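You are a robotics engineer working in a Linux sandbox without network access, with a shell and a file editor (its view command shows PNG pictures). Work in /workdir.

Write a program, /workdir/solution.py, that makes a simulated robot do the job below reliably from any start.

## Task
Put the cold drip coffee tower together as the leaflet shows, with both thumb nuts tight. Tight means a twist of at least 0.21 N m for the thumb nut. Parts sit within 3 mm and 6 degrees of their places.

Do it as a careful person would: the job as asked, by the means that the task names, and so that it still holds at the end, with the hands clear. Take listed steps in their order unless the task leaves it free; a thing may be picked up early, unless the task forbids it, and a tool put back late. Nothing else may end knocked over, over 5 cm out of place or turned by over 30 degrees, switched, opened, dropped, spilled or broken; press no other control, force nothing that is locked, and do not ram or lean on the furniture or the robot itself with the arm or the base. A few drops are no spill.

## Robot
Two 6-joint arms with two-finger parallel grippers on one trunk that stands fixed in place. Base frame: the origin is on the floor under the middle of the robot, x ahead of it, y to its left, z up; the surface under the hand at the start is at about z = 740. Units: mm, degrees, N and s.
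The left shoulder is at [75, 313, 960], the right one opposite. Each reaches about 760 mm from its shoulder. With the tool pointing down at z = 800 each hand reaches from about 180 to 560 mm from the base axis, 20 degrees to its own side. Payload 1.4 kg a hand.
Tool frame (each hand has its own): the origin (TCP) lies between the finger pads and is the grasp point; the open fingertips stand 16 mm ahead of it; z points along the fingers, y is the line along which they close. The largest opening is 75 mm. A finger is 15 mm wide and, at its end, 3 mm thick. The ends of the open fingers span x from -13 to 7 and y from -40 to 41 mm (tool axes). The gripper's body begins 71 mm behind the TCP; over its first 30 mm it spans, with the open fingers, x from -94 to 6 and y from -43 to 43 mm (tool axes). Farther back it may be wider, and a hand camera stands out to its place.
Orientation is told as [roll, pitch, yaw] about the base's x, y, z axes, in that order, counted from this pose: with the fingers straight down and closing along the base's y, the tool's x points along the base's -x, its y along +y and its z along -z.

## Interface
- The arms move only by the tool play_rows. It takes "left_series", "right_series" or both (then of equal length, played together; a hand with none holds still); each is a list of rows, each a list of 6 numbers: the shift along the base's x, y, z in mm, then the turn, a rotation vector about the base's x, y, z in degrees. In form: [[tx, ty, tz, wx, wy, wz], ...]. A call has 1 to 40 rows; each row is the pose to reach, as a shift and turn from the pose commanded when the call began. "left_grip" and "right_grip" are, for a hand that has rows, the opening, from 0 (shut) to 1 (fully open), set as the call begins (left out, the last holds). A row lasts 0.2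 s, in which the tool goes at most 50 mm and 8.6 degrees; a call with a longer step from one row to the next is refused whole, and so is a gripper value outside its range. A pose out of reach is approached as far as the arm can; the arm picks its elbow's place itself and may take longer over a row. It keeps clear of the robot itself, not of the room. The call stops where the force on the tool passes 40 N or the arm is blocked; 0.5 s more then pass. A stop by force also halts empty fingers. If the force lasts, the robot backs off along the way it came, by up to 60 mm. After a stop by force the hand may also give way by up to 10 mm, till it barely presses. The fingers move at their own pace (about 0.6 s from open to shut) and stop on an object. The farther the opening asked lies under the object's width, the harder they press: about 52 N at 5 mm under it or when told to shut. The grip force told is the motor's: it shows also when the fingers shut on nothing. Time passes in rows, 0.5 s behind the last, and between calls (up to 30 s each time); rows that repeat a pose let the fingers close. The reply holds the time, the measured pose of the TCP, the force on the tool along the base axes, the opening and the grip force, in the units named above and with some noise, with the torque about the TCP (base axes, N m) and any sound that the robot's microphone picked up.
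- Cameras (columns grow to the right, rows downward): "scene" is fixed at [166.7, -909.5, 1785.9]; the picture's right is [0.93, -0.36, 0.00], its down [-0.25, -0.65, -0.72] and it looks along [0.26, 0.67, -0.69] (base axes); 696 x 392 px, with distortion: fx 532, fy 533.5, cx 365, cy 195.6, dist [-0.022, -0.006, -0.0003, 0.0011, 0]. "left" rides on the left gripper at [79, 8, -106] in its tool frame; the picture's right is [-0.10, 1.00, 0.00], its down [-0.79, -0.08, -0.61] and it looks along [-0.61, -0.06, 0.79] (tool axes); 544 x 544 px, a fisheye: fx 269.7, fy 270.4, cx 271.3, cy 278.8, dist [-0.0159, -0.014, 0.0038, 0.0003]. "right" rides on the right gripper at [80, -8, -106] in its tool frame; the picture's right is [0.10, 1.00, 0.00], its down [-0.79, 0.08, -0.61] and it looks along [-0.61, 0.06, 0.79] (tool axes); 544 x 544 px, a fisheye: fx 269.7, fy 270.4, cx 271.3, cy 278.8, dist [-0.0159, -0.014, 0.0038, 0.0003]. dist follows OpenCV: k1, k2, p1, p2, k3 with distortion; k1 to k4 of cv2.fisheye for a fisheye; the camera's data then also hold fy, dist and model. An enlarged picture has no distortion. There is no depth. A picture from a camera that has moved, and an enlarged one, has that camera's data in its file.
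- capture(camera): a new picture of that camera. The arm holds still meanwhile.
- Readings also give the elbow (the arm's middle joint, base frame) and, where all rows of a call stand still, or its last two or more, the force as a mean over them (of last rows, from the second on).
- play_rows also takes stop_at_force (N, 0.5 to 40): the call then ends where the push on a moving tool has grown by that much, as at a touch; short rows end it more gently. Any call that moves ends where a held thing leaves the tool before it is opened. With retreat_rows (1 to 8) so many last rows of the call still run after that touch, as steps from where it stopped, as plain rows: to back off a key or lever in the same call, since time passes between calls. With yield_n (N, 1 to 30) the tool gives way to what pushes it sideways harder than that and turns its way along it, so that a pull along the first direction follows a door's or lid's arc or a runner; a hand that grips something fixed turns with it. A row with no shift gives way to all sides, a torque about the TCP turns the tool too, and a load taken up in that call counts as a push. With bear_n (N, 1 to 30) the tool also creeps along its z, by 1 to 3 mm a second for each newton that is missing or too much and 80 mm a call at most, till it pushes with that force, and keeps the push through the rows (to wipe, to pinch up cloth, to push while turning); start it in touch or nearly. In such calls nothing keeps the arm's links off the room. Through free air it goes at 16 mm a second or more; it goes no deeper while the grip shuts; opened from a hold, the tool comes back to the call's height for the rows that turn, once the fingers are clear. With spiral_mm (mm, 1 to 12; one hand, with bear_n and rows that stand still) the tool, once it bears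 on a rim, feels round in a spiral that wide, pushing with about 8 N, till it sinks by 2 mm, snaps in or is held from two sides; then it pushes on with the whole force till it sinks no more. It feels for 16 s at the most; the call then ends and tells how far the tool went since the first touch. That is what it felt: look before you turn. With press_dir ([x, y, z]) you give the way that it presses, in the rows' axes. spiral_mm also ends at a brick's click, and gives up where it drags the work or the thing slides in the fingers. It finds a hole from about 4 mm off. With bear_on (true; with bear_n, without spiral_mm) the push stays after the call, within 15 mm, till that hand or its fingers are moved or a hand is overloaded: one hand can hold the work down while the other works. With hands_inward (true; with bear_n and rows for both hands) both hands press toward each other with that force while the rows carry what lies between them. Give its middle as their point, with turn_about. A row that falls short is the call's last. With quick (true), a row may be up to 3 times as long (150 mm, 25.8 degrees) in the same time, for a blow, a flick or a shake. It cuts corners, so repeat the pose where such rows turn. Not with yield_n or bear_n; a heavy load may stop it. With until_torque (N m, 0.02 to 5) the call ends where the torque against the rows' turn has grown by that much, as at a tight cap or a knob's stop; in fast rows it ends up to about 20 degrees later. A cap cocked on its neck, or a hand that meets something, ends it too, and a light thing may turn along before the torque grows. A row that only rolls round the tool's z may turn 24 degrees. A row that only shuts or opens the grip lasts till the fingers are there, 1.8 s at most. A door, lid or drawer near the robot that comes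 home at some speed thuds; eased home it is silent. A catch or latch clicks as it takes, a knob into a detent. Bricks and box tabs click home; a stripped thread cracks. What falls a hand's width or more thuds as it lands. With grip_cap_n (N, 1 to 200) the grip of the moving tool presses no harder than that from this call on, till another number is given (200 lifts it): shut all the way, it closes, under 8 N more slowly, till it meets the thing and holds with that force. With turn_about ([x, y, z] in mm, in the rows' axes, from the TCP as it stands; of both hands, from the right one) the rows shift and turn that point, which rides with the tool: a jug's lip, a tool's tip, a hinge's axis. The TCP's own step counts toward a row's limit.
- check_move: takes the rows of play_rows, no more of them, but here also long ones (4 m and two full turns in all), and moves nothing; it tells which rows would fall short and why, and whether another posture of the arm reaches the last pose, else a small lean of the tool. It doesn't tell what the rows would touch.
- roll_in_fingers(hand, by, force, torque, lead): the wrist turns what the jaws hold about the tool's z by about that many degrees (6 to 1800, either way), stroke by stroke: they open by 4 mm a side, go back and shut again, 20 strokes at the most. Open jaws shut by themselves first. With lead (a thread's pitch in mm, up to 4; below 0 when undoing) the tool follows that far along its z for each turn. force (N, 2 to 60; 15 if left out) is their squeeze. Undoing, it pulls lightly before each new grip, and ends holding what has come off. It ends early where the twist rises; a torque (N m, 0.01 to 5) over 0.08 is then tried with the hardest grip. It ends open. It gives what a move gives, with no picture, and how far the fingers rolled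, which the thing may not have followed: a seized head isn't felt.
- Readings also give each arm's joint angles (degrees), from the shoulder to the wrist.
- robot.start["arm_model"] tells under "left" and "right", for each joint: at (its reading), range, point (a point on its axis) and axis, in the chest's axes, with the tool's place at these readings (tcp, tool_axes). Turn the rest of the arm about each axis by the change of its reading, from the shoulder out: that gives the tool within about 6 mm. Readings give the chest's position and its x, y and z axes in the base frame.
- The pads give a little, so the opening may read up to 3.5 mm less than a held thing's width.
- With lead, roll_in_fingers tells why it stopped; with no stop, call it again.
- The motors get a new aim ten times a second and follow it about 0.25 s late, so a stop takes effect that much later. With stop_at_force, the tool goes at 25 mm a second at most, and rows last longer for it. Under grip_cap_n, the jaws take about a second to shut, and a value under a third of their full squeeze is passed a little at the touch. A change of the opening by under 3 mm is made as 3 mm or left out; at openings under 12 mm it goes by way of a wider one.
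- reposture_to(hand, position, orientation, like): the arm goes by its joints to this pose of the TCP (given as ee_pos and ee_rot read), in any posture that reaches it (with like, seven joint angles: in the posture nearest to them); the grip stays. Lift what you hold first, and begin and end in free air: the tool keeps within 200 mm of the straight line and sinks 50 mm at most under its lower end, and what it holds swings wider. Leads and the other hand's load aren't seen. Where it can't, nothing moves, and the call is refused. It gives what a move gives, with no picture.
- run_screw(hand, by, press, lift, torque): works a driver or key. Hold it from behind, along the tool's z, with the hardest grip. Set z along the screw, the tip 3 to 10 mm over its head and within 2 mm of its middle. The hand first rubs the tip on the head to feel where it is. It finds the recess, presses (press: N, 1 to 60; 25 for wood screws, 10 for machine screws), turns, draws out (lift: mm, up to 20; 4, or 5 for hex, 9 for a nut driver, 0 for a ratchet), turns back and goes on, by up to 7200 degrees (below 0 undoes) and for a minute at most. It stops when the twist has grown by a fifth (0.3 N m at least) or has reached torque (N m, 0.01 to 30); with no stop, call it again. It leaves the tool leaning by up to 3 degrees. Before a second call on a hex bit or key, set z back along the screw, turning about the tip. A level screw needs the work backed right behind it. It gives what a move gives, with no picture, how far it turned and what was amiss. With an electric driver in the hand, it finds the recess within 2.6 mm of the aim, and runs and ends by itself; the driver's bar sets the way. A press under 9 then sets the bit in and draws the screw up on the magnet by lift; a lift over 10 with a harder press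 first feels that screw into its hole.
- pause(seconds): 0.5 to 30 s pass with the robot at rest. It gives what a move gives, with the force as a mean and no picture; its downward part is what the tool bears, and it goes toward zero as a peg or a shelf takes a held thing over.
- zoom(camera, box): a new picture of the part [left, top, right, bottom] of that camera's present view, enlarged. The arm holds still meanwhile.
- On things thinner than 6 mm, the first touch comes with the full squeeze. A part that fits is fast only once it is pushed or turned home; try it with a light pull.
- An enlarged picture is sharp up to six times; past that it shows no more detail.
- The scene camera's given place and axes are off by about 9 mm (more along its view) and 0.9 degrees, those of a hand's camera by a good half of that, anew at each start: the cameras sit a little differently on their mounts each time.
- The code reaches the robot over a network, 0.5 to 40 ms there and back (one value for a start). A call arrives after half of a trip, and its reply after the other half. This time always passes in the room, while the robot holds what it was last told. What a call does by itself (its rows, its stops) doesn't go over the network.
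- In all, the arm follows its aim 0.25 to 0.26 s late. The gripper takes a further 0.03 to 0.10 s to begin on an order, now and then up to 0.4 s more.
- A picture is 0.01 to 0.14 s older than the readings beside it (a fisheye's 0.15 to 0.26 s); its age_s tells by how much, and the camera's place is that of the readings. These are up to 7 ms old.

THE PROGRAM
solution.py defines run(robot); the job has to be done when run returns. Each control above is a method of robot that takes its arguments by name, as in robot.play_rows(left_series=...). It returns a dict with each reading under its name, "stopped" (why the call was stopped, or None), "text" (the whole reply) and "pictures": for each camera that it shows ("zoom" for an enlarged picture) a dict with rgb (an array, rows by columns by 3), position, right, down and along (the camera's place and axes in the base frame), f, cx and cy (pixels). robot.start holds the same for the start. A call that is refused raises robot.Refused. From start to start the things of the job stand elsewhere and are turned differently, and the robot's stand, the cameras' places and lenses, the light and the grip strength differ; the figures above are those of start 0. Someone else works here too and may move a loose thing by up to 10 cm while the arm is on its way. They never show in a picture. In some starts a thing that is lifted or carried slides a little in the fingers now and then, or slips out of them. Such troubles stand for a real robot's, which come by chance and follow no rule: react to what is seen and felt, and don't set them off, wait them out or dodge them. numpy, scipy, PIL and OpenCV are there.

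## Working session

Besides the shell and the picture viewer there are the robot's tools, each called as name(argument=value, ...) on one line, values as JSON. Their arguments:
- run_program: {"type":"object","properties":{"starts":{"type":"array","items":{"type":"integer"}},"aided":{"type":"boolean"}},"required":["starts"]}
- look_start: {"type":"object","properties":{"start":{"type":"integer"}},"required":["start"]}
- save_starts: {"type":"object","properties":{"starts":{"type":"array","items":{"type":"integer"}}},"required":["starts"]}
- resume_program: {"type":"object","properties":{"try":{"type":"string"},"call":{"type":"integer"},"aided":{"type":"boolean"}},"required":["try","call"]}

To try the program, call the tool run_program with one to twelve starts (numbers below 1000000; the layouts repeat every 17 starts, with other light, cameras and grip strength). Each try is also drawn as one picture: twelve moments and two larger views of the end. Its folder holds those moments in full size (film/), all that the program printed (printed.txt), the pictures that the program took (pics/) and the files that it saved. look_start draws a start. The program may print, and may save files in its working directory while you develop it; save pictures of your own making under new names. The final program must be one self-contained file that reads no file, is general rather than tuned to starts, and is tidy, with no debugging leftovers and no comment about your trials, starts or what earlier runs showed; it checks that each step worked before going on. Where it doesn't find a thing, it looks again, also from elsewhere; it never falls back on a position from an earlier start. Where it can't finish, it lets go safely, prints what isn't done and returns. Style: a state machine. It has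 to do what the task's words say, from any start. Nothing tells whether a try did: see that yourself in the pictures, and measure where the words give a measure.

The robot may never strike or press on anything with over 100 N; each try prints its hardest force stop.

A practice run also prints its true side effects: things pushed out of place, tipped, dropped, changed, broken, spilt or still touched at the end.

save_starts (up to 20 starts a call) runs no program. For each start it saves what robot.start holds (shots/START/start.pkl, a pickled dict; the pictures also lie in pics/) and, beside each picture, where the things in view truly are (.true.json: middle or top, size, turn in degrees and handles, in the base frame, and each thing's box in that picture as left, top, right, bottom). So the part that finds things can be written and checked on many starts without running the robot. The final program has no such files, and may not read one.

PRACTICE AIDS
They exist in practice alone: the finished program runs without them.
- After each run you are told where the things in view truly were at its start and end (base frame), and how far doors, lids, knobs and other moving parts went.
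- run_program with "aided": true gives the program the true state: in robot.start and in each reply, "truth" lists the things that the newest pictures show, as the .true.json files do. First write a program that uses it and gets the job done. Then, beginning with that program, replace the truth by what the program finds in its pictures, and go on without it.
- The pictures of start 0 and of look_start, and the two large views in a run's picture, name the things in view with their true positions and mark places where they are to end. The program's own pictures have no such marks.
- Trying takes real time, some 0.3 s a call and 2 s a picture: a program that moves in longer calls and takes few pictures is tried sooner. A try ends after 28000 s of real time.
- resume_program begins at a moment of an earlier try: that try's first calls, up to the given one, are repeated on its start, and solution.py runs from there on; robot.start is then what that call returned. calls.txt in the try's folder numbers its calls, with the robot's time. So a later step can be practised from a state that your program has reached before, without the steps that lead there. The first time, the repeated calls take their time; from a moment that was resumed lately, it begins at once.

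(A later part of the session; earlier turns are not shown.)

```bash
cd /workdir && cat src/30_camera.py src/35_finder.py
```

```text
# ----------------------------------------------------------------------------------------------
# Cameras, and fitting shapes to the edges in their pictures.
# ----------------------------------------------------------------------------------------------

Fit = namedtuple("Fit", "pose quality in_sight firmness")


def sample(image, pixels):
    """The image's values at an array of pixels."""
    flat = pixels.reshape(len(pixels), -1, 2).astype(np.float32)
    values = cv2.remap(image, flat, None, cv2.INTER_LINEAR, borderMode=cv2.BORDER_REPLICATE)
    return values.reshape(pixels.shape[:-1] + (-1,))


class Picture:
    """One picture and its lens. Points are given in the camera's axes."""

    def __init__(self, data):
        self.rgb = np.asarray(data["rgb"])
        self.size = np.array(self.rgb.shape[1::-1])
        self.focal = np.array([data["f"], data.get("fy", data["f"])])
        self.centre = np.array([data["cx"], data["cy"]]) - 0.5
        self.fisheye, self.distortion = data.get("model") == "fisheye", data.get("dist")
        u, _, v = np.linalg.svd(np.stack([data["right"], data["down"], data["along"]], 1))
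        self.told = pose(u @ v, data["position"])

    def project(self, points):
        k = self.distortion
        if self.fisheye:
            off = np.hypot(points[..., 0], points[..., 1]) + 1e-9
            angle = np.arctan2(off, points[..., 2])
            square = np.minimum(angle * angle, 1.7)
            bent = angle * (1 + square * (k[0] + square * (k[1] + square * (k[2] + square * k[3]))))
            flat = points[..., :2] * (bent / off)[..., None]
        else:
            flat = points[..., :2] / np.maximum(points[..., 2:], 1e-3)
        return flat * self.focal + self.centre

    def shows(self, pixels, margin=2):
        inside = (pixels >= margin) & (pixels <= self.size - 1 - margin)
        inside = inside[..., 0] & inside[..., 1]
        if self.fisheye:
            inside &= norm(pixels - self.centre) < 1.04 * self.focal[0] - margin
        return inside

    @lru_cache(maxsize=30)
    def blurred(self, blur):
        return cv2.GaussianBlur(self.rgb.astype(np.float32), (0, 0), blur)

    @lru_cache(maxsize=12)
    def slopes(self, blur):
        """The way across the edge at each pixel, as a vector of twice its angle, less shading."""
        level = np.log(self.blurred(0.8 * blur) + 25)
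        x, y = (cv2.Sobel(level, cv2.CV_32F, *order) / 8 for order in ((1, 0), (0, 1)))
        doubled = np.stack([(x * x - y * y).sum(2), (2 * x * y).sum(2)], -1)
        strength = (np.sqrt(norm(doubled)) * blur)[..., None]
        strength[~self.shows(np.indices(self.size).T)] = 0
        field = unit(doubled * 1e8) * strength / (strength + 0.025)
        return field - 0.8 * cv2.GaussianBlur(field, (0, 0), 2 * blur)

    def edges_near(self, points, along, outward, reach):
        """For each point, its three strongest edges within reach: how far out, and how strong."""
        pixels = self.project(points)
        tangent = unit(self.project(points + along * 0.1) - pixels)
        normal = tangent[:, ::-1] * [-1, 1]
        scale = dot(self.project(points + outward * 0.1) - pixels, normal) * 10
        span = max(reach * np.median(np.abs(scale)), 2.5)
        step = max(1.0, span / 14)
        offsets = np.arange(-int(span / step) - 3, int(span / step) + 4) * step
        line = pixels[:, None] + normal[:, None] * offsets[:, None]
        image = self.blurred(0.7 if step < 1.5 else 1.5 if step < 3 else 3.0)
        profile = sum(sample(image, line + tangent[:, None] * aside * step)
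                      for aside in (-1.5, 0, 1.5)) / 3
        change = norm(profile[:, 2:] - profile[:, :-2])
        before, here, after = change[:, :-2], change[:, 1:-1], change[:, 2:]
        peak = (here >= before) & (here > after) & self.shows(line[:, 2:-2])
        strength = peak * here / (profile[:, 2:-2].mean(2) + 30)
        finer = (0.5 * (before - after) / np.minimum(before - 2 * here + after, -1e-6))
        places = (offsets[2:-2] + step * finer.clip(-0.5, 0.5)) / scale[:, None]
        best = np.argsort(-strength, 1)[:, :3]
        return (np.take_along_axis(places, best, 1), np.take_along_axis(strength, best, 1),
                1 / np.abs(scale))


class View:
    """What a hand's camera shows from one place: the whole picture and enlarged parts of it."""

    def __init__(self, arm):
        self.arm = arm
        self.whole = Picture(arm.robot.capture(camera=arm.name)["pictures"][arm.name])
        self.pictures = [self.whole]
        arm.note(self.whole.told @ inverse(arm.mount))
        self.joints, self.slack, self.opening = arm.joints, arm.slack, arm.opening
        self.in_front, self.other_hand = [], (arm.twin.tool, arm.twin.opening)
        self.locate()

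    def locate(self, correction=np.eye(4)):
        """Works out where the hand and the camera were, by what is known of the arm now."""
        self.tool = correction @ self.arm.true_pose(self.joints, self.slack)
        self.camera = self.tool @ self.arm.true_mount()
        self.eye, self.to_camera = self.camera[:3, 3], inverse(self.camera)

    def pixels(self, points):
        return self.whole.project(apply(self.to_camera, points))

    def enlarge(self, points, margin=4):
        """Takes an enlarged picture of the points, as far as they are in the field of view."""
        pixels = self.pixels(points)
        pixels = pixels[self.whole.shows(pixels)]
        if len(pixels):
            self.enlarge_box(*(pixels.min(0) - margin), *(pixels.max(0) + margin + 1))

    def enlarge_box(self, *box):
        box = np.clip(box, 0, np.tile(self.whole.size, 2)).astype(int).tolist()
        try:
            reply = self.arm.robot.zoom(camera=self.arm.name, box=box)
        except self.arm.robot.Refused:
            return
        enlarged = self.pictures[:-1] + [Picture(reply["pictures"]["zoom"])]
        self.pictures = sorted(enlarged, key=lambda picture: -picture.focal[0]) + [self.whole]

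    def behind(self, points, shape, place, grown=1.0):
        """Which points a thing hides."""
        sight, to_thing = points - self.eye, apply(place, shape.middle) - self.eye
        past = to_thing @ to_thing - (shape.radius + 4) ** 2
        hidden = (sight @ to_thing) ** 2 > past * dot(sight, sight)
        if hidden.any():
            own = inverse(place)
            hidden[hidden] = shape.hides(apply(own, points[hidden]), apply(own, self.eye), grown)
        return hidden

    def open_to(self, points, things=None):
        """Which points are in the picture and hidden neither by the hand nor by other things."""
        free = self.whole.shows(self.pixels(points))
        for hand in ((self.tool, self.opening), self.other_hand):
            free[free] = ~hand_hides(points[free], self.eye, *hand)
        for shape, place in self.in_front if things is None else things:
            free &= ~self.behind(points, shape, place)
        return free

    def outline(self, shape, place):
        """The shape's edges in sight, in the base frame, and the share of them that this is."""
        points, along, outward, weight = shape.outline(apply(inverse(place), self.eye))
        points, back = apply(place, points), place[:3, :3].T
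        keep = np.ones(len(points), bool) if shape.name == "fingers" else self.open_to(points)
        return (Outline(points[keep], along[keep] @ back, outward[keep] @ back, weight[keep]),
                weight[keep].sum() / max(weight.sum(), 1e-6))

    def support(self, outline, motions, blur, offsets=0.0):
        """How well the whole picture's edges suit an outline, after each motion or offset."""
        some = np.linspace(0, len(outline.points) - 1, min(len(outline.points), 110)).astype(int)
        points, along, _, weight = (column[some] for column in outline)
        pixels = self.whole.project(apply(motions, points))
        x, y = unit(self.whole.project(apply(motions, points + along * 0.1)) - pixels).T
        doubled = np.stack([y * y - x * x, -2 * x * y]).T * weight[:, None] / weight.sum()
        return np.einsum("...ij,...ij", sample(self.whole.slopes(blur), pixels + offsets), doubled)

    def match(self, shape, place, steps, blur, about=None):
        """The poses that the steps lead to, and the support of each."""
        places = nudged(place, steps, shape.middle if about is None else about)
        outline, _ = self.outline(shape, place)
        if len(outline.points) < 8:
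            return places, np.zeros(len(places))
        motions = np.array_split(self.to_camera @ places @ inverse(place), len(places) // 4000 + 1)
        return places, np.concatenate([self.support(outline, some, blur) for some in motions])

    def measure(self, outline, reach):
        """edges_near for each point of an outline, from the sharpest picture that shows it."""
        points = apply(self.to_camera, outline.points)
        along, outward = (v @ self.camera[:3, :3] for v in (outline.along, outline.outward))
        places, strength = np.zeros((2, len(points), 3))
        pixel, left = np.ones(len(points)), np.ones(len(points), bool)
        for picture in self.pictures:
            if not left.any():
                break
            i = np.flatnonzero(left & picture.shows(picture.project(points), 4))
            if len(i):
                left[i] = False
                places[i], strength[i], pixel[i] = picture.edges_near(points[i], along[i],
                                                                      outward[i], reach)
        return places, strength, pixel

    def fit(self, shape, place, reaches, expected=None, known=None):
        """Draws the shape onto the edges nearby, searching less far each round.

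        expected and known, a matrix from within(), tell where it is thought to be beforehand.
        """
        known = within(30, 30) if known is None else known
        for reach in reaches:
            outline, in_sight = self.outline(shape, place)
            if len(outline.points) < 12:
                return Fit(place, 0.0, in_sight, 0 * known)
            places, strength, pixel = self.measure(outline, reach)
            lever = outline.points - apply(place, shape.middle)
            effect = np.hstack([outline.outward, np.radians(cross(lever, outline.outward))])
            noise = np.hypot(0.35 * pixel, 0.12)[:, None]
            trust = strength / (strength + 0.12) * np.sqrt(
                strength / np.maximum(strength.max(1, keepdims=True), 1e-6))
            wanted = difference(place if expected is None else expected, place, shape.middle)
            step = np.zeros(6)
            for share in (0.6, 0.45, 0.3, 0.22, 0.15, 0.15):
                width = np.maximum(np.maximum(reach, 2.5 * pixel[:, None]) * share, 1.3 * noise)
                miss = places - (effect @ step)[:, None]
                pull = trust / (1 + (miss / width) ** 2 / 2) ** 2
                chosen = np.arange(len(miss)), pull.argmax(1)
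                weight = pull[chosen] * outline.weight / noise[:, 0] ** 2
                firmness = (effect.T * weight) @ effect
                step += np.linalg.solve(firmness + known + 0.01 * np.eye(6),
                                        effect.T @ (weight * miss[chosen]) + known @ (wanted - step))
            place = nudged(place, step, shape.middle)
        found = (strength / (strength + 0.06) * np.exp(-(miss / noise) ** 2 / 8)).max(1)
        return Fit(place, found @ outline.weight / outline.weight.sum(), in_sight, firmness)


def within(shifts, turns, axes=np.eye(3)):
    """The firmness of a pose that is known to so many mm and degrees along these axes."""
    spread = np.r_[np.broadcast_to(shifts, 3), np.broadcast_to(turns, 3)]
    axes = np.kron(np.eye(2), axes)
    return axes / spread ** 2 @ axes.T


def scatter(fit, floor):
    """The covariance of a fit, which is no firmer than floor."""
    return 4 * np.linalg.inv(fit.firmness + 1e-3 * np.eye(6)) + np.linalg.inv(floor)


def trust(shape, view, fit):
    """The firmness of a fit, which is surest across the line of sight."""
    sight, axis = apply(fit.pose, shape.middle) - view.eye, fit.pose[:3, 2]
    floor = within([0.15, 0.15, 0.015 * norm(sight)], [0.5, 0.5, 0.2], turn_onto(UP, unit(sight)))
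    if shape.round:
        aside = unit(cross(axis, sight))
        floor[3:, 3:] = within(1, [2, 0.3, 1], np.stack([aside, cross(axis, aside), axis], 1))[3:, 3:]
        fit = fit._replace(firmness=fit.firmness + np.outer(*[np.r_[0, 0, 0, axis]] * 2))
    return np.linalg.inv(scatter(fit, floor))


def fused(shape, views, fits):
    """One pose from the fits in several views."""
    best = max(fits, key=lambda fit: fit.quality)
    firmness, pull = 1e-6 * np.eye(6), np.zeros(6)
    for view, fit in zip(views, fits):
        weight = trust(shape, view, fit) * (fit.quality / max(best.quality, 0.01)) ** 6
        firmness += weight
        pull += weight @ difference(nearest_turn(shape, fit.pose, best.pose), best.pose, shape.middle)
    return best._replace(pose=nudged(best.pose, np.linalg.solve(firmness, pull), shape.middle))
# ----------------------------------------------------------------------------------------------
# Finding things: colour tells where to try a shape, and its edges decide.
# ----------------------------------------------------------------------------------------------

# Ranges of brightness, redness and yellowness, as logarithms and counted from the table's white.
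COLOURS = {
    "black": [(-4.0, -1.3), (-0.1, 0.27), (-0.2, 1.6)],
    "walnut": [(-1.7, -0.42), (0.22, 0.56), (0.15, 1.5)],
    "brass": [(-1.2, 0.2), (-0.2, 0.19), (0.8, 3.0)],
    "tan": [(-0.75, 0.2), (0.06, 0.22), (0.2, 0.8)],
    "red": [(-1.5, 0.1), (0.58, 2.0), (-0.1, 2.0)],
    "blue": [(-2.3, 0.0), (-1.0, -0.06), (-1.2, -0.1)],
    "cream": [(-1.2, 0.3), (-0.03, 0.13), (-0.05, 0.3)],
}
COLOUR_AXES = np.float32([[1, 1, 0], [0, -1.18, 1], [0, 0.18, -1]])
COLOUR_SOFTNESS = np.array([0.07, 0.018, 0.04])
COVER = {CARAFE: 0.45, CUP: 0.7}  # how much less of their colour these show than other things
MAP_STEP = 3.0
MAP_X, MAP_Y = np.arange(160, 900, MAP_STEP), np.arange(-780, 660, MAP_STEP)
MAP = grid(MAP_X, MAP_Y, [TABLE + 4])
FARTHEST_THING = 790.0
GOOD_FIT = 0.5


def resting_ways(shape, tipped):
    """Rotations in which a shape may be found: as it normally stands, or tipped."""
    if not shape.round:
        yaws = hinge(np.arange(0, 180, 5), 2)
        if not tipped:
            return yaws
        return np.vstack([yaws @ turn(tip) for tip in ([10, 0, 0], [-10, 0, 0], [90, 0, 0])])
    if not tipped:
        return np.eye(3)[None]
    ways = [hinge(180, 1)]
    for tilt in (22, 45, 68, 90, 112, 140):
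        count = int(np.clip(shape.radius * np.sin(np.radians(tilt)) * 0.7, 10, 28))
        ways += list(hinge(np.arange(count) * 360 / count, 2) @ hinge(tilt, 1))
    return np.array(ways)


@lru_cache(maxsize=4000)
def rough_outline(shape, *eye):
    outline = shape.outline(np.array(eye) + 0.1)
    return Outline(*(column[::len(column) // 80 + 1].copy() for column in outline))


def table_white(view):
    """The colour of the bare table, which is the palest thing on it."""
    points = grid(spaced(200, 680, 15), np.clip(view.eye[1], -250, 250) + spaced(-300, 300, 15), [TABLE])
    colours = sample(view.whole.blurred(0.7), view.pixels(points[view.open_to(points, [])])[None])[0]
    return np.median(colours[colours[:, 2] >= np.percentile(colours[:, 2], 65)], 0)


class Finder:
    """Searches one view for things that are not known yet."""

    def __init__(self, view, floor, known):
        self.view, self.floor, self.known = view, floor, list(known)
        self.tones = np.log((view.whole.blurred(0.7) + 6) / (table_white(view) + 6)) @ COLOUR_AXES
        self.map_pixels = view.pixels(MAP).astype(np.float32)
        self.unexplained = np.hstack([view.open_to(part, self.known) for part in np.array_split(MAP, 16)])
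        self.colours = {}

    def colour(self, name):
        """How well each pixel suits the colour, from 0 to 1."""
        if name not in self.colours:
            low, high = np.transpose(COLOURS[name])
            inside = np.minimum(self.tones - low, high - self.tones) / COLOUR_SOFTNESS
            self.colours[name] = np.prod(0.5 + 0.5 * np.tanh(inside / 2), -1).astype(np.float32)
        return self.colours[name]

    def colour_share(self, shape, pixels):
        share = sample(self.colour(shape.colour), pixels)[..., 0].mean(-1)
        return np.minimum(share / (0.75 * COVER.get(shape, 1.0)), 1.0)

    def explain(self, shape, place):
        self.known.append((shape, place))
        self.unexplained &= ~self.view.behind(MAP, shape, place, 3.0)

    def busy(self, mask, pixels):
        """Where edges run in all directions. They give away what is as pale as the table."""
        slopes = sample(self.view.whole.slopes(1.0), pixels)
        slopes *= (mask & (norm(slopes) > 0.27))[..., None]
        total, aligned = (cv2.GaussianBlur(a, (0, 0), 20 / MAP_STEP) for a in (norm(slopes), slopes))
        mixed = total - norm(aligned)
        return (mixed > np.maximum(0.75 * cv2.dilate(mixed, np.ones((25, 25))), 0.012)).astype(np.uint8)

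    def patches(self, shape, near):
        """For each patch of the shape's colour, points of the table that it may be seen before."""
        size = (len(MAP_X), len(MAP_Y))
        pixels = self.map_pixels.reshape(size + (2,))
        mask = (sample(self.colour(shape.colour), pixels)[..., 0] > 0.45).astype(np.uint8)
        mask = cv2.morphologyEx(mask, cv2.MORPH_OPEN, np.ones((2, 2)))
        mask &= self.unexplained.reshape(size)
        if shape is CUP:
            mask = self.busy(mask, pixels)
        if near is not None:
            centre, radius = near
            sight = unit(MAP - self.view.eye)
            mask &= (norm(cross(sight, centre - self.view.eye)) < radius).reshape(size)
        hollow = norm(shape.core - shape.core.mean(0)).min()
        disc = cv2.getStructuringElement(cv2.MORPH_ELLIPSE, (2 * int(hollow / MAP_STEP) + 3,) * 2)
        count, labels = cv2.connectedComponents(cv2.dilate(mask, disc))
        areas = np.bincount(labels[mask > 0], minlength=count) * MAP_STEP ** 2
        least = 0.15 * np.prod(np.sort(np.ptp(shape.core, axis=0) + 6)[1:]) * COVER.get(shape, 1.0) ** 2
        stride = 1 if shape.round else 2 if shape.radius < 130 else 3
        points = MAP.reshape(size + (3,))[::stride, ::stride]
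        return [points[labels[::stride, ::stride] == label] for label in np.argsort(-areas)[:8]
                if areas[label] > least]

    def resting(self, shape, ways, seeds):
        """The poses in which the shape, turned in these ways, rests in front of the seeds."""
        eye, centre = self.view.eye, ways @ shape.core.mean(0)
        over = centre[:, 2] - (ways[:, 2] @ shape.skin.T).min(1)
        points = seeds + 0 * centre
        for _ in range(2):
            height = over + (TABLE if shape in (BOARD, BASE) else self.floor(points))
            points = eye + (seeds - eye) * ((height - eye[2]) / (TABLE + 4 - eye[2]))[:, None]
        return pose(ways, points - centre)

    def rough_guesses(self, shape, seeds, ways, blur):
        """Slides the shape's picture over a few seeds. Gives merits, and their ways and seeds."""
        view, found = self.view, []
        middle = seeds[norm(seeds - seeds.mean(0)).argmin()]
        offsets = (view.pixels(seeds) - view.pixels(middle))[:, None]
        for way, place in zip(ways, self.resting(shape, ways, middle)):
            share = self.colour_share(shape, view.pixels(apply(place, shape.core)) + offsets)
            best = np.flatnonzero(share > max(0.35, 0.7 * share.max()))
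            if len(best) and place[0, 3] < FARTHEST_THING + shape.radius:
                eye = (view.eye - place[:3, 3]) @ way
                if shape.round:
                    place, eye = place @ pose(hinge(heading(eye), 2)), [norm(eye[:2]), 0, eye[2]]
                outline = rough_outline(shape, *np.round(np.divide(eye, 50)) * 50)
                merit = (view.support(outline, view.to_camera @ place, blur, offsets[best])
                         * (0.3 + 0.7 * share[best]))
                found += [(merit[i], way, seeds[best[i]]) for i in np.argsort(-merit)[:3]]
        return found

    def guesses(self, shape, seeds, ways):
        """The likeliest poses of the shape, at rest, in front of these points of the table."""
        blur = 1.0 if shape.round else 1.0 + shape.radius / 70
        parts = np.ceil((np.ptp(seeds, axis=0) + 1) / 75)
        cells = (seeds - seeds.min(0)) * parts // (np.ptp(seeds, axis=0) + 1) @ [1, 100, 0]
        rough = [guess for cell in np.unique(cells)
                 for guess in self.rough_guesses(shape, seeds[cells == cell], ways, blur)]
        if not rough:
            return []
        _, ways, seeds = map(np.array, zip(*sorted(rough, key=first)[:-90:-1]))
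        steps = grid(*[np.array([-1, 0, 1]) * (1.5 + shape.radius / 40)] * 2, [0], [0], [0],
                     np.array([-1, 0, 1]) * (6 if shape.round else 2))
        found = []
        for place in distinct(shape, self.resting(shape, ways, seeds), 5, 16):
            places, support = self.view.match(shape, place, steps, blur)
            merit = support * (0.3 + 0.7 * self.colour_share(
                shape, self.view.pixels(apply(places, shape.core))))
            found.append((merit.max(), places[merit.argmax()]))
        return distinct(shape, [place for _, place in sorted(found, key=first)[::-1]], 7, 5)

    def merit(self, shape, fit):
        share = self.colour_share(shape, self.view.pixels(apply(fit.pose[None], shape.core)))[0]
        return fit.quality * (0.5 + 0.5 * share) * min(1.0, 0.4 + fit.in_sight)

    def candidates(self, shape, near):
        """Fits that may be the shape. near is None, or a point and a distance to keep to."""
        view, found, tilt = self.view, [], np.degrees(12 / shape.radius)
        spread = within([25, 25, 3], [tilt, tilt, 20])
        for seeds in self.patches(shape, near):
            guesses = [guess for tipped in (False, True)[:1 + (shape is not BOARD)]
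                       for guess in self.guesses(shape, seeds, resting_ways(shape, tipped))]
            fits = [view.fit(shape, guess, (shape.radius / 12 + 3, 5, 3, 2), guess, spread)
                    for guess in guesses]
            found += sorted(((self.merit(shape, fit), fit) for fit in fits), key=first)[-3:]
        return [(merit, fit.pose) for merit, fit in found if merit > 0.6 * GOOD_FIT]


class Search:
    """Looks for things in several views at once. A find has to hold in all that show it."""

    def __init__(self, views, floor, known):
        self.finders = [Finder(view, floor, known) for view in views]

    def judged(self, shape, place):
        """The merit of a place in all views, and the place that suits them best."""
        seen, lean = [], 900 / shape.radius ** 1.3
        for finder in self.finders:
            view = finder.view
            if view.open_to(apply(place, shape.skin[::7])).mean() > 0.3:
                across = turn_onto(UP, unit(place[:3, 3] - view.eye)).T
                steps = grid(*[spaced(-8, 8, 2)] * 2, [0]) @ across
                places, support = view.match(shape, place, np.hstack([steps, 0 * steps]), 1.0)
                start = places[(support - norm(steps) / 400).argmax()]
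                seen.append((finder, view.fit(shape, start, (4, 3), place, within(6, lean))))
        if not seen:
            return 0.0, place
        finders, fits = zip(*seen)
        views, merits, weights = [finder.view for finder in finders], [0.2], [0.15]
        place, last = fused(shape, views, fits).pose, []
        for finder, fit in seen:
            sight = apply(place, shape.middle) - finder.view.eye
            aside = difference(fit.pose, place, shape.middle)[:3]
            start = shift(aside - unit(sight) * dot(aside, unit(sight))) @ place
            last.append(finder.view.fit(shape, start, (3, 2, 1.3), start, within(2.5, lean / 3)))
            merits.append(finder.merit(shape, last[-1]) - (norm(start[:3, 3] - place[:3, 3]) / 25) ** 2)
            weights.append((last[-1].in_sight * 400 / norm(sight)) ** 2)
        return np.average(merits, weights=weights), fused(shape, views, last).pose

    def find(self, shape, count=1, near=None):
        """Up to count finds of the shape, as merits and poses, the best first."""
        for finder in self.finders:
            finder.view.in_front = finder.known
        ranked = sorted((pair for finder in self.finders for pair in finder.candidates(shape, near)),
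                        key=first, reverse=True)
        places = distinct(shape, [place for _, place in ranked], 5, 8 + 6 * count)
        found = []
        for merit, place in sorted((self.judged(shape, place) for place in places), key=first, reverse=True):
            if merit > 0.72 * GOOD_FIT and len(found) < count and not any(
                    overlap(shape, place, *other) for other in self.finders[0].known):
                found.append((merit, place))
                for finder in self.finders:
                    finder.explain(shape, place)
        return found


def overlap(shape, place, other, other_place):
    """Whether two things would fill the same room."""
    inside = other.distance(apply(inverse(other_place) @ place, shape.skin))
    return (inside < 1).mean() > 0.3 or norm(apply(place, shape.middle) - apply(other_place, other.middle)) < 18


def apart(shape, place, other):
    """How far a shape is from one pose in the other, turns that leave it the same aside."""
    if shape.round:
        ends = np.array([[0, 0, 0], [0, 0, shape.height]])
        lean = np.radians(angle_between(place[:3, 2], other[:3, 2])) * shape.radius * 0.7
        return max(norm(apply(place, ends) - apply(other, ends)).max(), lean)
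    corner = shape.boxes[0][1]
    ends = np.array([corner, corner * [1, -1, 1]])
    return min(norm(apply(place, ends) - apply(other @ spin(a), ends)).max() for a in (0, 180))


def distinct(shape, places, distance, count):
    """The first few of the places that are apart from each other."""
    chosen = []
    for place in places:
        if len(chosen) < count and all(apart(shape, place, other) > distance for other in chosen):
            chosen.append(place)
    return chosen


def nearest_turn(shape, place, like):
    """The same place for the shape, turned about its axis to lie as near to `like` as can be."""
    own = place[:3, :3].T @ like[:3, :3]
    angle = np.degrees(np.arctan2(own[1, 0] - own[0, 1], own[0, 0] + own[1, 1]))
    return place @ spin(angle if shape.round else 180 * round(angle / 180))
```

```bash
cd /workdir && cat src/40_arm.py src/50_room.py
```

```text
# ----------------------------------------------------------------------------------------------
# The arms. Their joints are: yaw, shoulder, elbow, wrist pitch, wrist lean and roll.
# ----------------------------------------------------------------------------------------------

SHOULDER_OUT, UPPER_ARM, FOREARM, ELBOW_BEND, WRIST_LINK = 20.0, 264.0, 252.25, 13.755, 74.0
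WRIST_TO_TOOL = np.array([44.0, 0.0, 166.33])
JOINT_LOW = np.array([-140, -80, ELBOW_BEND + 10, -86, -84, -114])
JOINT_HIGH = np.array([140, 112, 168, 87, 84, 114])
TOUCHING_LAG, MOST_LAG = 11.0, 60.0

# What may be wrong in an arm's readings, and by about how much.
OFFSET, PLAY, SAG, STAND, MOUNT = (slice(0, 6), slice(6, 12), slice(12, 15), slice(15, 18),
                                   slice(18, 24))
ERROR_SPREAD = np.array([1.2, 1.2, 1.5, 3, 1.5, 2] + [0.04] * 6 + [0.4] * 3 + [7, 7, 3]
                        + [4, 4, 4, 0.6, 0.6, 0.6])
USUAL_ERRORS = np.eye(len(ERROR_SPREAD))[PLAY.start] * -0.13


class Setback(Exception):
    """Something has not gone as planned, and the job has to take stock."""


def hinge(angle, axis):
    """Rotation matrices about the x, y or z axis (0, 1, 2)."""
    result = np.zeros(np.shape(angle) + (3, 3))
    i, j = (axis + 1) % 3, (axis + 2) % 3
    cos, sin = np.cos(np.radians(angle)), np.sin(np.radians(angle))
    result[..., axis, axis], result[..., i, i], result[..., j, j] = 1, cos, cos
    result[..., i, j], result[..., j, i] = -sin, sin
    return result


def links(joints, stand):
    """Shoulder, elbow, forearm's end and wrist, and the axes of the last link."""
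    yaw, shoulder, elbow, pitch = np.moveaxis(joints[..., :4], -1, 0)
    plane = hinge(yaw, 2)
    points = [stand + SHOULDER_OUT * plane[..., 0]]
    for length, angle in ((UPPER_ARM, shoulder), (FOREARM, shoulder + elbow - ELBOW_BEND),
                          (WRIST_LINK, shoulder + elbow + pitch)):
        axes = plane @ hinge(angle, 1)
        points.append(points[-1] + length * axes[..., 2])
    return points, axes


def tool_pose(joints, stand):
    points, axes = links(joints, stand)
    axes = axes @ hinge(joints[..., 4], 0) @ hinge(joints[..., 5], 2)
    return pose(axes, points[-1] + axes @ WRIST_TO_TOOL)


def joints_for(tool, stand):
    """The joints that give a pose. Out of reach, the elbow is straight and past its limit."""
    wrist = apply(tool, -WRIST_TO_TOOL) - stand
    yaw = heading(wrist)
    axes = hinge(-yaw, 2) @ tool[..., :3, :3]
    slope = np.arctan2(axes[..., 0, 2], axes[..., 2, 2]) % (2 * np.pi)
    out = np.hypot(wrist[..., 0], wrist[..., 1]) - SHOULDER_OUT - WRIST_LINK * np.sin(slope)
    up = wrist[..., 2] - WRIST_LINK * np.cos(slope)
    cos = np.clip((out ** 2 + up ** 2 - UPPER_ARM ** 2 - FOREARM ** 2) / (2 * UPPER_ARM * FOREARM),
                  -1, 1)
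    bend = np.arccos(cos)
    shoulder = np.arctan2(out, up) - np.arctan2(FOREARM * np.sin(bend), UPPER_ARM + FOREARM * cos)
    bend = bend + np.radians(ELBOW_BEND)
    lean = -np.arcsin(np.clip(axes[..., 1, 2], -1, 1))
    roll = np.arctan2(axes[..., 1, 0], axes[..., 1, 1])
    return np.degrees(np.stack([np.radians(yaw), shoulder, bend, slope - shoulder - bend, lean,
                                roll], -1))


def joint_room(joints):
    return np.minimum(joints - JOINT_LOW, JOINT_HIGH - joints).min(-1)


def facing(course, pitch, lean=0.0):
    """The hand's axes: from fingers down, pitched forward, leant aside and turned to a course."""
    return hinge(course, 2) @ hinge(-pitch, 1) @ hinge(lean, 0) @ np.diag([-1.0, 1.0, -1.0])


class Arm:
    """One arm. Poses are where the tool truly is; the readings are corrected by self.errors."""

    def __init__(self, robot, name):
        self.robot, self.name, self.side = robot, name, 1 if name == "left" else -1
        self.stand = np.array([60.0, 300.0 * self.side, 960.0])
        self.errors = USUAL_ERRORS.copy()
        self.joints, self.slack = None, np.zeros(6)
        self.held, self.twin, self.squeezing = None, None, False
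        self.claims = []  # poses that the hand is about to pass, for the other arm to keep clear of
        self.read(robot.start)
        self.aim = self.reading
        self.mount = inverse(self.reading) @ Picture(robot.start["pictures"][name]).told

    def note(self, reading):
        """Keeps a reading of the tool's pose, and which way each joint took up its play last."""
        joints = joints_for(reading, self.stand)
        if self.joints is not None:
            self.slack = np.clip(self.slack + (joints - self.joints) / 0.15, -1, 1)
        self.reading, self.joints = reading, joints

    def read(self, reply):
        roll, pitch, yaw = reply[self.name + "_ee_rot"]
        self.note(pose(facing(yaw, -pitch, roll), reply[self.name + "_ee_pos"]))
        self.opening = reply[self.name + "_opening"]
        self.force, self.moment = (np.array(reply[self.name + key]) for key in ("_force", "_moment"))
        self.stopped = reply.get("stopped") or f"{self.name} hand out of reach" in reply["text"]
        return reply

    def joint_errors(self, joints, slack, errors):
        points, _ = links(joints, np.zeros(3))
        levers = np.stack([norm((points[3] - p)[..., :2]) for p in points[:3]], -1)
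        sag = errors[..., SAG] * (levers / [300, 250, 74] - 1)
        return errors[..., OFFSET] + errors[..., PLAY] * slack + sag @ np.eye(6)[1:4]

    def true_pose(self, joints, slack=0.0, errors=None):
        errors = self.errors if errors is None else errors
        return tool_pose(joints + self.joint_errors(joints, slack, errors),
                         self.stand + errors[..., STAND])

    def true_mount(self, errors=None):
        return nudged(self.mount, (self.errors if errors is None else errors)[..., MOUNT])

    def solve(self, tool, slack=0.0):
        """The joint readings at which the tool truly has this pose."""
        joints = joints_for(tool, self.stand + self.errors[STAND])
        return joints - self.joint_errors(joints, slack, self.errors)

    @property
    def tool(self):
        return self.true_pose(self.joints, self.slack)

    @property
    def lag(self):
        """How far the command lies beyond the tool: the soft joints' answer to a load or a touch."""
        return difference(self.aim, self.reading)

    @property
    def has_hold(self):
        return -7 < self.opening - self.held.grip.width < 6

    def play(self, aims, opening=None, **options):
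        """Commands these poses, one a row. Tells whether the call ran to its end.

        A stop is a setback unless the options ask for one.
        """
        if opening is not None:
            options[self.name + "_grip"] = float(np.clip(opening / FULL_OPENING, 0, 1))
            self.squeezing = opening == 0
        for done in range(0, len(aims), 40):
            rows = difference(aims[done:done + 40], self.aim).round(3)
            self.read(self.robot.play_rows(**{self.name + "_series": rows.tolist()}, **options))
            self.aim = self.reading if self.stopped else nudged(self.aim, rows[-1])
            if self.held and not self.has_hold:
                raise Setback(f"the {self.held.shape.name} has slipped out of the fingers")
            if self.stopped and "until_torque" in options:
                return False
            if self.stopped:
                raise Setback(f"the {self.name} hand was stopped")
            if norm(self.lag[:3]) > MOST_LAG:
                raise Setback(f"the {self.name} hand is held back")
        return True

    def may_play(self, aims):
        rows = difference(aims[::len(aims) // 41 + 1], self.aim).round(3).tolist()
        return "fall short" not in self.robot.check_move(**{self.name + "_series": rows})["text"]

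    def follow(self, path, pace=1.0, lag=None, **options):
        return self.play(self.aims_along(path, pace, lag), **options)

    def aims_along(self, path, pace=1.0, lag=None):
        """The rows for a dense run of joint readings, keeping the lag or changing it to lag."""
        path = np.vstack([self.joints, path])
        poses = tool_pose(path, self.stand)
        lags = np.hstack([np.tile(self.lag[:3], (len(path), 1)),
                          poses[:, :3, :3] @ (self.lag[3:] @ self.reading[:3, :3])])
        if lag is not None:
            lags += np.linspace(0, 1, len(path))[:, None] * (lag - lags)
        poses = nudged(poses, lags)
        steps = difference(poses[1:], poses[:-1])
        cost = np.max([norm(steps[:, :3]) / 42, norm(steps[:, 3:]) / 7.5,
                       np.abs(np.diff(path, axis=0)).max(1) / 9], 0)
        done = np.r_[0, np.cumsum(cost + 1e-6)] / pace
        count = int(done[-1] + 3) if done[-1] > 0.5 else 1
        speed = np.minimum(np.minimum(np.arange(count) + 1, count - np.arange(count)), 3)
        times = np.r_[np.cumsum(speed), speed.sum()] * done[-1] / speed.sum()
        at = np.interp(times, done, np.arange(len(path)))
        before = np.minimum(at.astype(int), len(path) - 2)
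        return nudged(poses[before], steps[before] * (at - before)[:, None])

    def line(self, goal, start=None):
        """The joint readings along a straight way."""
        start = self.tool if start is None else start
        step = difference(goal, start)
        count = int(max(norm(step[:3]) / 8, norm(step[3:]) / 3)) + 1
        poses = blend(start, goal, np.arange(1, count + 1) / count)
        moved = self.solve(poses) - self.solve(start)
        return self.solve(poses, np.clip(self.slack + moved / 0.15, -1, 1))

    def slide(self, goal, pace=0.5, **options):
        return self.follow(self.line(goal), pace, **options)

    def settle(self, goal, tolerance, tries=4):
        """Goes to a pose and makes up for what the soft joints leave of the way; height counts less.

        Where it meets something, it stays without pressing. The lag is counted anew from there.
        """
        free = self.lag
        for _ in range(tries):
            if norm(difference(goal, self.tool) * [1, 1, 0.3, 1, 1, 1]) < tolerance:
                break
            self.slide(goal, 0.35)
            if norm((self.lag - free)[:3]) > TOUCHING_LAG:
                log('touching', self.lag - free, difference(goal, self.tool))
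                self.slide(raised(self.tool, 1), 0.35, lag=free)
                break
        self.aim = self.reading

    def grip(self, opening, **options):
        self.play(np.array([self.aim] * 2), opening, **options)


class Calibration:
    """Learns the arms' errors from sightings of the tower's base and of the own fingers."""

    def __init__(self, arms):
        self.arms, self.sightings, self.stations, self.ties = arms, [], [], []

    def new_station(self, base, tie):
        """The base may have come to stand somewhere else, about tie mm from its last station."""
        station = np.r_[base[:2, 3], heading(base[:3, 0])]
        if self.stations:
            station[2] = self.stations[-1][2] + wrapped(station[2] - self.stations[-1][2])
        self.stations.append(station)
        self.ties.append(tie * np.array([1, 1, 0.6]))

    def base(self):
        return self.on_table(self.stations[-1])

    @staticmethod
    def on_table(station):
        return pose(hinge(station[..., 2], 2), station * [1, 1, 0] + UP * TABLE)

    def add(self, view, shape, fit):
        floor = ([0.4, 0.4, 0.6], 0.15) if shape is BASE else ([0.15, 0.15, 0.7], [3, 3, 1])
        axes = np.kron(np.eye(2), view.camera[:3, :3])
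        noise = axes.T @ scatter(fit, within(*floor, view.camera[:3, :3])) @ axes
        self.sightings.append((view.arm, view.joints, view.slack, shape.middle,
                               len(self.stations) - 1 if shape is BASE else None,
                               view.to_camera @ fit.pose, np.linalg.inv(np.linalg.cholesky(noise))))
        self.solve()
        view.locate()

    def solve(self):
        size, count = len(ERROR_SPREAD), len(self.stations)
        state = np.concatenate([arm.errors for arm in self.arms] + self.stations)
        usual = np.concatenate([USUAL_ERRORS] * 2 + self.stations[:1] + [np.zeros(3)] * (count - 1))
        spread = np.concatenate([ERROR_SPREAD] * 2 + self.ties)
        changes = np.eye(len(state))
        changes[2 * size:, 2 * size:] -= np.eye(3 * count, k=-3)
        for round_ in range(5 if len(self.sightings) < 10 else 3):
            miss = (changes @ state - usual) / spread
            weight = np.where(np.arange(len(state)) < 2 * size, 1, 1 / (1 + miss ** 2 / 4))
            effect = changes.T / spread
            firmness, pull = weight * effect @ effect.T, -(weight * effect) @ miss
            for arm, joints, slack, middle, station, seen, whiten in self.sightings:
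                own = np.r_[self.arms.index(arm) * size + np.arange(size),
                            [] if station is None else 2 * size + 3 * station + np.arange(3)].astype(int)
                trials = state[own] + 0.01 * np.eye(len(own) + 1, len(own), -1)
                expected = inverse(arm.true_mount(trials))
                if station is not None:
                    expected = (expected @ inverse(arm.true_pose(joints, slack, trials))
                                @ self.on_table(trials[:, size:]))
                miss = difference(expected, seen, middle) @ whiten.T
                effect = (miss[1:] - miss[0]) / 0.01
                weight = 1 / (1 + miss[0] @ miss[0] / 25) if round_ else 1.0
                firmness[np.ix_(own, own)] += weight * effect @ effect.T
                pull[own] -= weight * effect @ miss[0]
            state = state + np.linalg.solve(firmness, pull)
        for i, arm in enumerate(self.arms):
            arm.errors = state[i * size:][:size]
        self.stations = list(state[2 * size:].reshape(-1, 3))
# ----------------------------------------------------------------------------------------------
# What stands where, and ways for the arms that keep clear of it.
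# ----------------------------------------------------------------------------------------------

LINK_RADIUS, BETWEEN_ARMS = 42.0, 22.0
STAND_FRONT, STAND_TOP, STAND_BOTTOM = 152.0, 892.0, 825.0
BACK_OF_TABLE = 690.0  # the leaflet stands behind this, leaning back


class Thing:
    def __init__(self, shape, place=None):
        self.shape, self.pose = shape, place
        self.lost, self.fitted = place is None, False
        self.in_hand = self.in_tower = self.grip = None
        self.failed_grips = []

    @property
    def middle(self):
        return apply(self.pose, self.shape.middle)

    @property
    def tilt(self):
        return angle_between(self.pose[:3, 2], UP)


def segment_distance(points, start, end):
    """From each of the points to each of the segments: an array of segments by points."""
    way, length = unit(end - start), norm(end - start)[:, None]
    along = way @ points.T - dot(way, start)[:, None]
    square = dot(points, points) - 2 * start @ points.T + dot(start, start)[:, None]
    past = along - np.clip(along, 0, length)
    return np.sqrt(np.maximum(square - along ** 2 + past ** 2, 0))


class Room:
    def __init__(self, arms):
        self.arms, self.base, self.boards = arms, Thing(BASE), []
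        self.things = [self.base] + [Thing(shape) for shape in PARTS]
        self.random = np.random.default_rng(0)
        arms[0].twin, arms[1].twin = arms[::-1]

    def standing(self, skip=()):
        """The things to keep clear of. The base counts even while its place is in doubt."""
        return [thing for thing in self.things if thing.in_hand is None and thing not in skip
                and thing.pose is not None and (thing is self.base or not thing.lost)]

    def loose(self, shape):
        return [thing for thing in self.things if thing.shape is shape and not thing.fitted]

    def move_tower(self, place):
        self.base.pose = place
        for thing in self.things:
            if thing.fitted:
                thing.pose = place @ thing.in_tower

    @property
    def tower_top(self):
        return max(thing.pose[2, 3] + thing.shape.height for thing in self.things
                   if thing.fitted or thing is self.base)

    def floor(self, points, margin=3.0):
        """The height of the table or of a board under each point."""
        height = np.full(points.shape[:-1], TABLE)
        for board in self.boards:
            own = (points - board[:3, 3]) @ board[:3, :3]
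            on = np.all(np.abs(own[..., :2]) < BOARD.boxes[0][1][:2] + margin, -1)
            height[on] = TABLE + BOARD_THICKNESS
        return height

    def surface(self, points):
        """The height of what a loose thing would rest on at each point."""
        on_base = np.all(np.abs(apply(inverse(self.base.pose), points)[:, :2])
                         < BASE.boxes[0][1][:2], -1)
        return np.where(on_base, TABLE + PLATE, self.floor(points))

    def unsunk(self, shape, place, way=UP, leeway=0.0):
        """The place, shifted along a way as far as it takes to get the shape out of the table."""
        points = apply(place, shape.skin)
        sunk = (self.floor(points, -5) - points[:, 2]).max() - leeway
        return shift(way / way[2] * max(sunk, 0)) @ place

    def free_table(self, skip, keep_free=()):
        """For each point of the map, how far the bare table is free around it."""
        free = (self.floor(MAP, 0) == TABLE).reshape(len(MAP_X), len(MAP_Y)).astype(np.uint8)
        outlines = [apply(thing.pose, thing.shape.skin) for thing in self.standing(skip)]
        for outline in outlines + list(keep_free):
            cells = (outline[:, 1::-1] - [MAP_Y[0], MAP_X[0]]) / MAP_STEP
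            cv2.fillConvexPoly(free, cv2.convexHull(cells.round().astype(np.int32)), 0)
        outside, inside = (cv2.distanceTransform(m, cv2.DIST_L2, 3) for m in (free, 1 - free))
        return (outside - inside).ravel() * MAP_STEP

    def tip_height(self, tool, grip):
        """How far the fingertips stay above the table and the boards while they shut."""
        half = max(grip.opening, grip.width) / 2 + 3
        tips = apply(tool, grid([-5, 6], spaced(-half, half, 12), [FINGER_TIP]))
        return (tips[:, 2] - self.floor(tips)).min()


def bones(joints, stand):
    points, axes = links(joints, stand)
    return [*zip(points, points[1:]), (points[3], points[3] + 70 * axes[..., 0])]


def true_bones(arm, joints):
    return bones(joints + arm.errors[OFFSET], arm.stand + arm.errors[STAND])


def arm_balls(arm, tool):
    """Balls, as rows of centre and radius, that outline an arm with its hand at this pose."""
    limbs = true_bones(arm, arm.solve(tool)) + [apply(tool, [[-44, 0, -166], [-44, 0, -60]])]
    points = np.vstack([np.linspace(*ends, 9) for ends in limbs])
    corners = apply(tool, hand_corners(arm.opening, arm.held))
    return np.vstack([np.insert(points, 3, LINK_RADIUS, 1), np.insert(corners, 3, 0, 1)])


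def hand_corners(opening, load):
    """Points, in the tool's axes, that outline a hand and what it holds."""
    return np.vstack(hand_pieces(round(opening))
                     + ([apply(load.in_hand, load.shape.skin[::3])] if load else []))


def between_arms(arm, tool):
    """How near an arm with its hand at this pose comes to the other one."""
    own, other = arm_balls(arm, tool), arm_balls(arm.twin, arm.twin.tool)
    return (norm(own[:, None, :3] - other[:, :3]) - own[:, 3:] - other[:, 3]).min()


def depth(points):
    """How far back the points are, counted along the table to a wall that leans like the leaflet."""
    return points[..., 0] - 0.65 * (points[..., 2] - TABLE)


def from_stand(points):
    """How far points are from the beam that carries the arms."""
    x, z = points[..., 0], points[..., 2]
    return np.hypot((x - STAND_FRONT).clip(0), np.maximum(z - STAND_TOP, STAND_BOTTOM - z).clip(0))


class Space:
    """The room as one arm meets it, with its fingers so far open and with what it holds."""

    WEIGHTS = np.array([8, 8, 6, 4, 3, 2.0])

    def __init__(self, room, arm, opening, skip=(), alone=False):
        self.room, self.arm, self.load = room, arm, None if arm.held in skip else arm.held
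        self.corners = hand_corners(opening, self.load)
        self.planes, self.firsts = hand_planes(round(opening))
        self.corners = self.corners[self.corners[:, 2] < 0] if skip else self.corners
        self.wall = max([BACK_OF_TABLE] + [depth(thing.middle) + thing.shape.radius + 30
                                           for thing in skip])
        other = arm.twin
        balls = np.vstack([np.r_[other.stand, LINK_RADIUS][None]]
                          + [arm_balls(other, tool) + [0, 0, 0, BETWEEN_ARMS]
                             for tool in ([] if alone else [other.tool, *other.claims])])
        self.points = np.vstack([balls[:, :3]] + [apply(thing.pose, thing.shape.skin)
                                                  for thing in room.standing(skip)])
        self.radii = np.pad(balls[:, 3], (0, len(self.points) - len(balls)))
        self.sparse = np.r_[:len(balls), len(balls):len(self.points):3]

    def from_body(self, joints):
        """What is left of the distance that the robot keeps between a hand and itself."""
        stand = self.arm.stand
        corners, limbs = apply(tool_pose(joints, stand), self.corners), bones(joints, stand)
        upper_arm = np.linspace(*limbs[0], 6, axis=1)
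        return np.min([from_stand(corners).min(1) - 22, corners[..., 0].min(1) - 70,
                       norm(corners[:, :, None] - upper_arm[:, None]).min((1, 2)) - 60]
                      + [from_stand(end) - LINK_RADIUS for _, end in limbs[1:]], 0)

    def gaps(self, joints):
        """For each row of joints, how near arm, hand and load come to anything (40 at most)."""
        tools, points, radii = self.arm.true_pose(joints), self.points, self.radii
        corners = apply(tools, self.corners)
        gaps = (corners[..., 2] - self.room.floor(corners)).min(1).clip(None, 40)
        gaps = np.min([gaps, self.from_body(joints), self.wall - depth(corners).max(1)], 0)
        for start, end in true_bones(self.arm, joints):
            away = segment_distance(points[self.sparse], start, end) - radii[self.sparse] - LINK_RADIUS
            gaps = np.minimum(gaps, away.min(1))
        for i, tool in enumerate(tools):
            near = norm(points - apply(tool, [-10, 0, -70])) < (235 if self.load else 190) + radii
            if gaps[i] > -5 and near.any():
                own = apply(inverse(tool), points[near])
                away = np.maximum.reduceat(self.planes[:, :3] @ own.T + self.planes[:, 3:],
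                                           self.firsts).min(0)
                if self.load:
                    in_load = apply(inverse(self.load.in_hand), own)
                    away = np.minimum(away, self.load.shape.distance(in_load))
                gaps[i] = min(gaps[i], (away - radii[near]).min())
        return gaps

    def length(self, a, b):
        return norm((a - b) * self.WEIGHTS)

    def leg(self, a, b):
        return np.linspace(a, b, int(self.length(a, b) / 12) + 2)[1:]

    def stops_near(self, joints, round_):
        """Places to try on the way: at first up and back from here, later anywhere nearby."""
        random, tool = self.room.random, self.arm.true_pose(joints)
        if round_ == 0:
            stops = self.arm.solve(np.array([raised(drawn_back(tool, back), up) for back, up in
                                             grid([0, 25, 60], [0, 30, 80, 150, 230])[1:]]))
        else:
            stops = joints + random.normal(0, 1, (12, 6)) * random.uniform(15, 130) / self.WEIGHTS
        return stops[(joint_room(stops) > min(10, joint_room(joints))) & (stops[:, 2] > min(55, joints[2]))]

    def route(self, goal):
        """A dense run of joint readings from the arm's place to the goal, or None."""
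        ends = apply(self.arm.true_pose(np.array([self.arm.joints, goal])), self.corners)
        self.wall = max(self.wall, depth(ends).max() + 18)
        for margin, rounds in ((16, 5), (10, 10), (5, 30)):
            path = self.search(goal, margin, rounds)
            if path is not None:
                return path
        return None

    def search(self, goal, margin, rounds):
        """Grows two trees of free legs, one from each end, till a free leg joins them."""
        ends = np.array([self.arm.joints, goal])
        at_ends = self.gaps(ends)

        def clear(rows):
            wanted = np.min([gap - 1.5 + 0.06 * self.length(rows, end)
                             for gap, end in zip(at_ends, ends)], 0)
            return self.gaps(rows) >= np.minimum(wanted, margin)

        def free(a, b):
            return all(clear(self.leg(a, b)[::-step]).all() for step in (12, 4, 1))

        def shortened(way):
            if len(way) == 1:
                return []
            reach = next(i for i in range(len(way) - 1, 0, -1) if i == 1 or free(way[0], way[i]))
            return [self.leg(way[0], way[reach])] + shortened(way[reach:])

        if free(*ends):
            return self.leg(*ends)
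        trees, tried = ([[ends[0]]], [[ends[1]]]), set()
        for round_ in range(rounds):
            for tree in trees:
                way = tree[self.room.random.integers(len(tree))]
                stops = self.stops_near(way[-1], round_)
                tree += [way + [stop] for stop in stops if free(way[-1], stop)]
            wholes = {(i, j): np.array(a + b[::-1]) for i, a in enumerate(trees[0])
                      for j, b in enumerate(trees[1]) if (i, j) not in tried}
            for i, j in sorted(wholes, key=lambda k: self.length(wholes[k][1:], wholes[k][:-1]).sum())[:30]:
                tried.add((i, j))
                if free(trees[0][i][-1], trees[1][j][-1]):
                    return np.vstack(shortened(wholes[i, j]))
        return None
```

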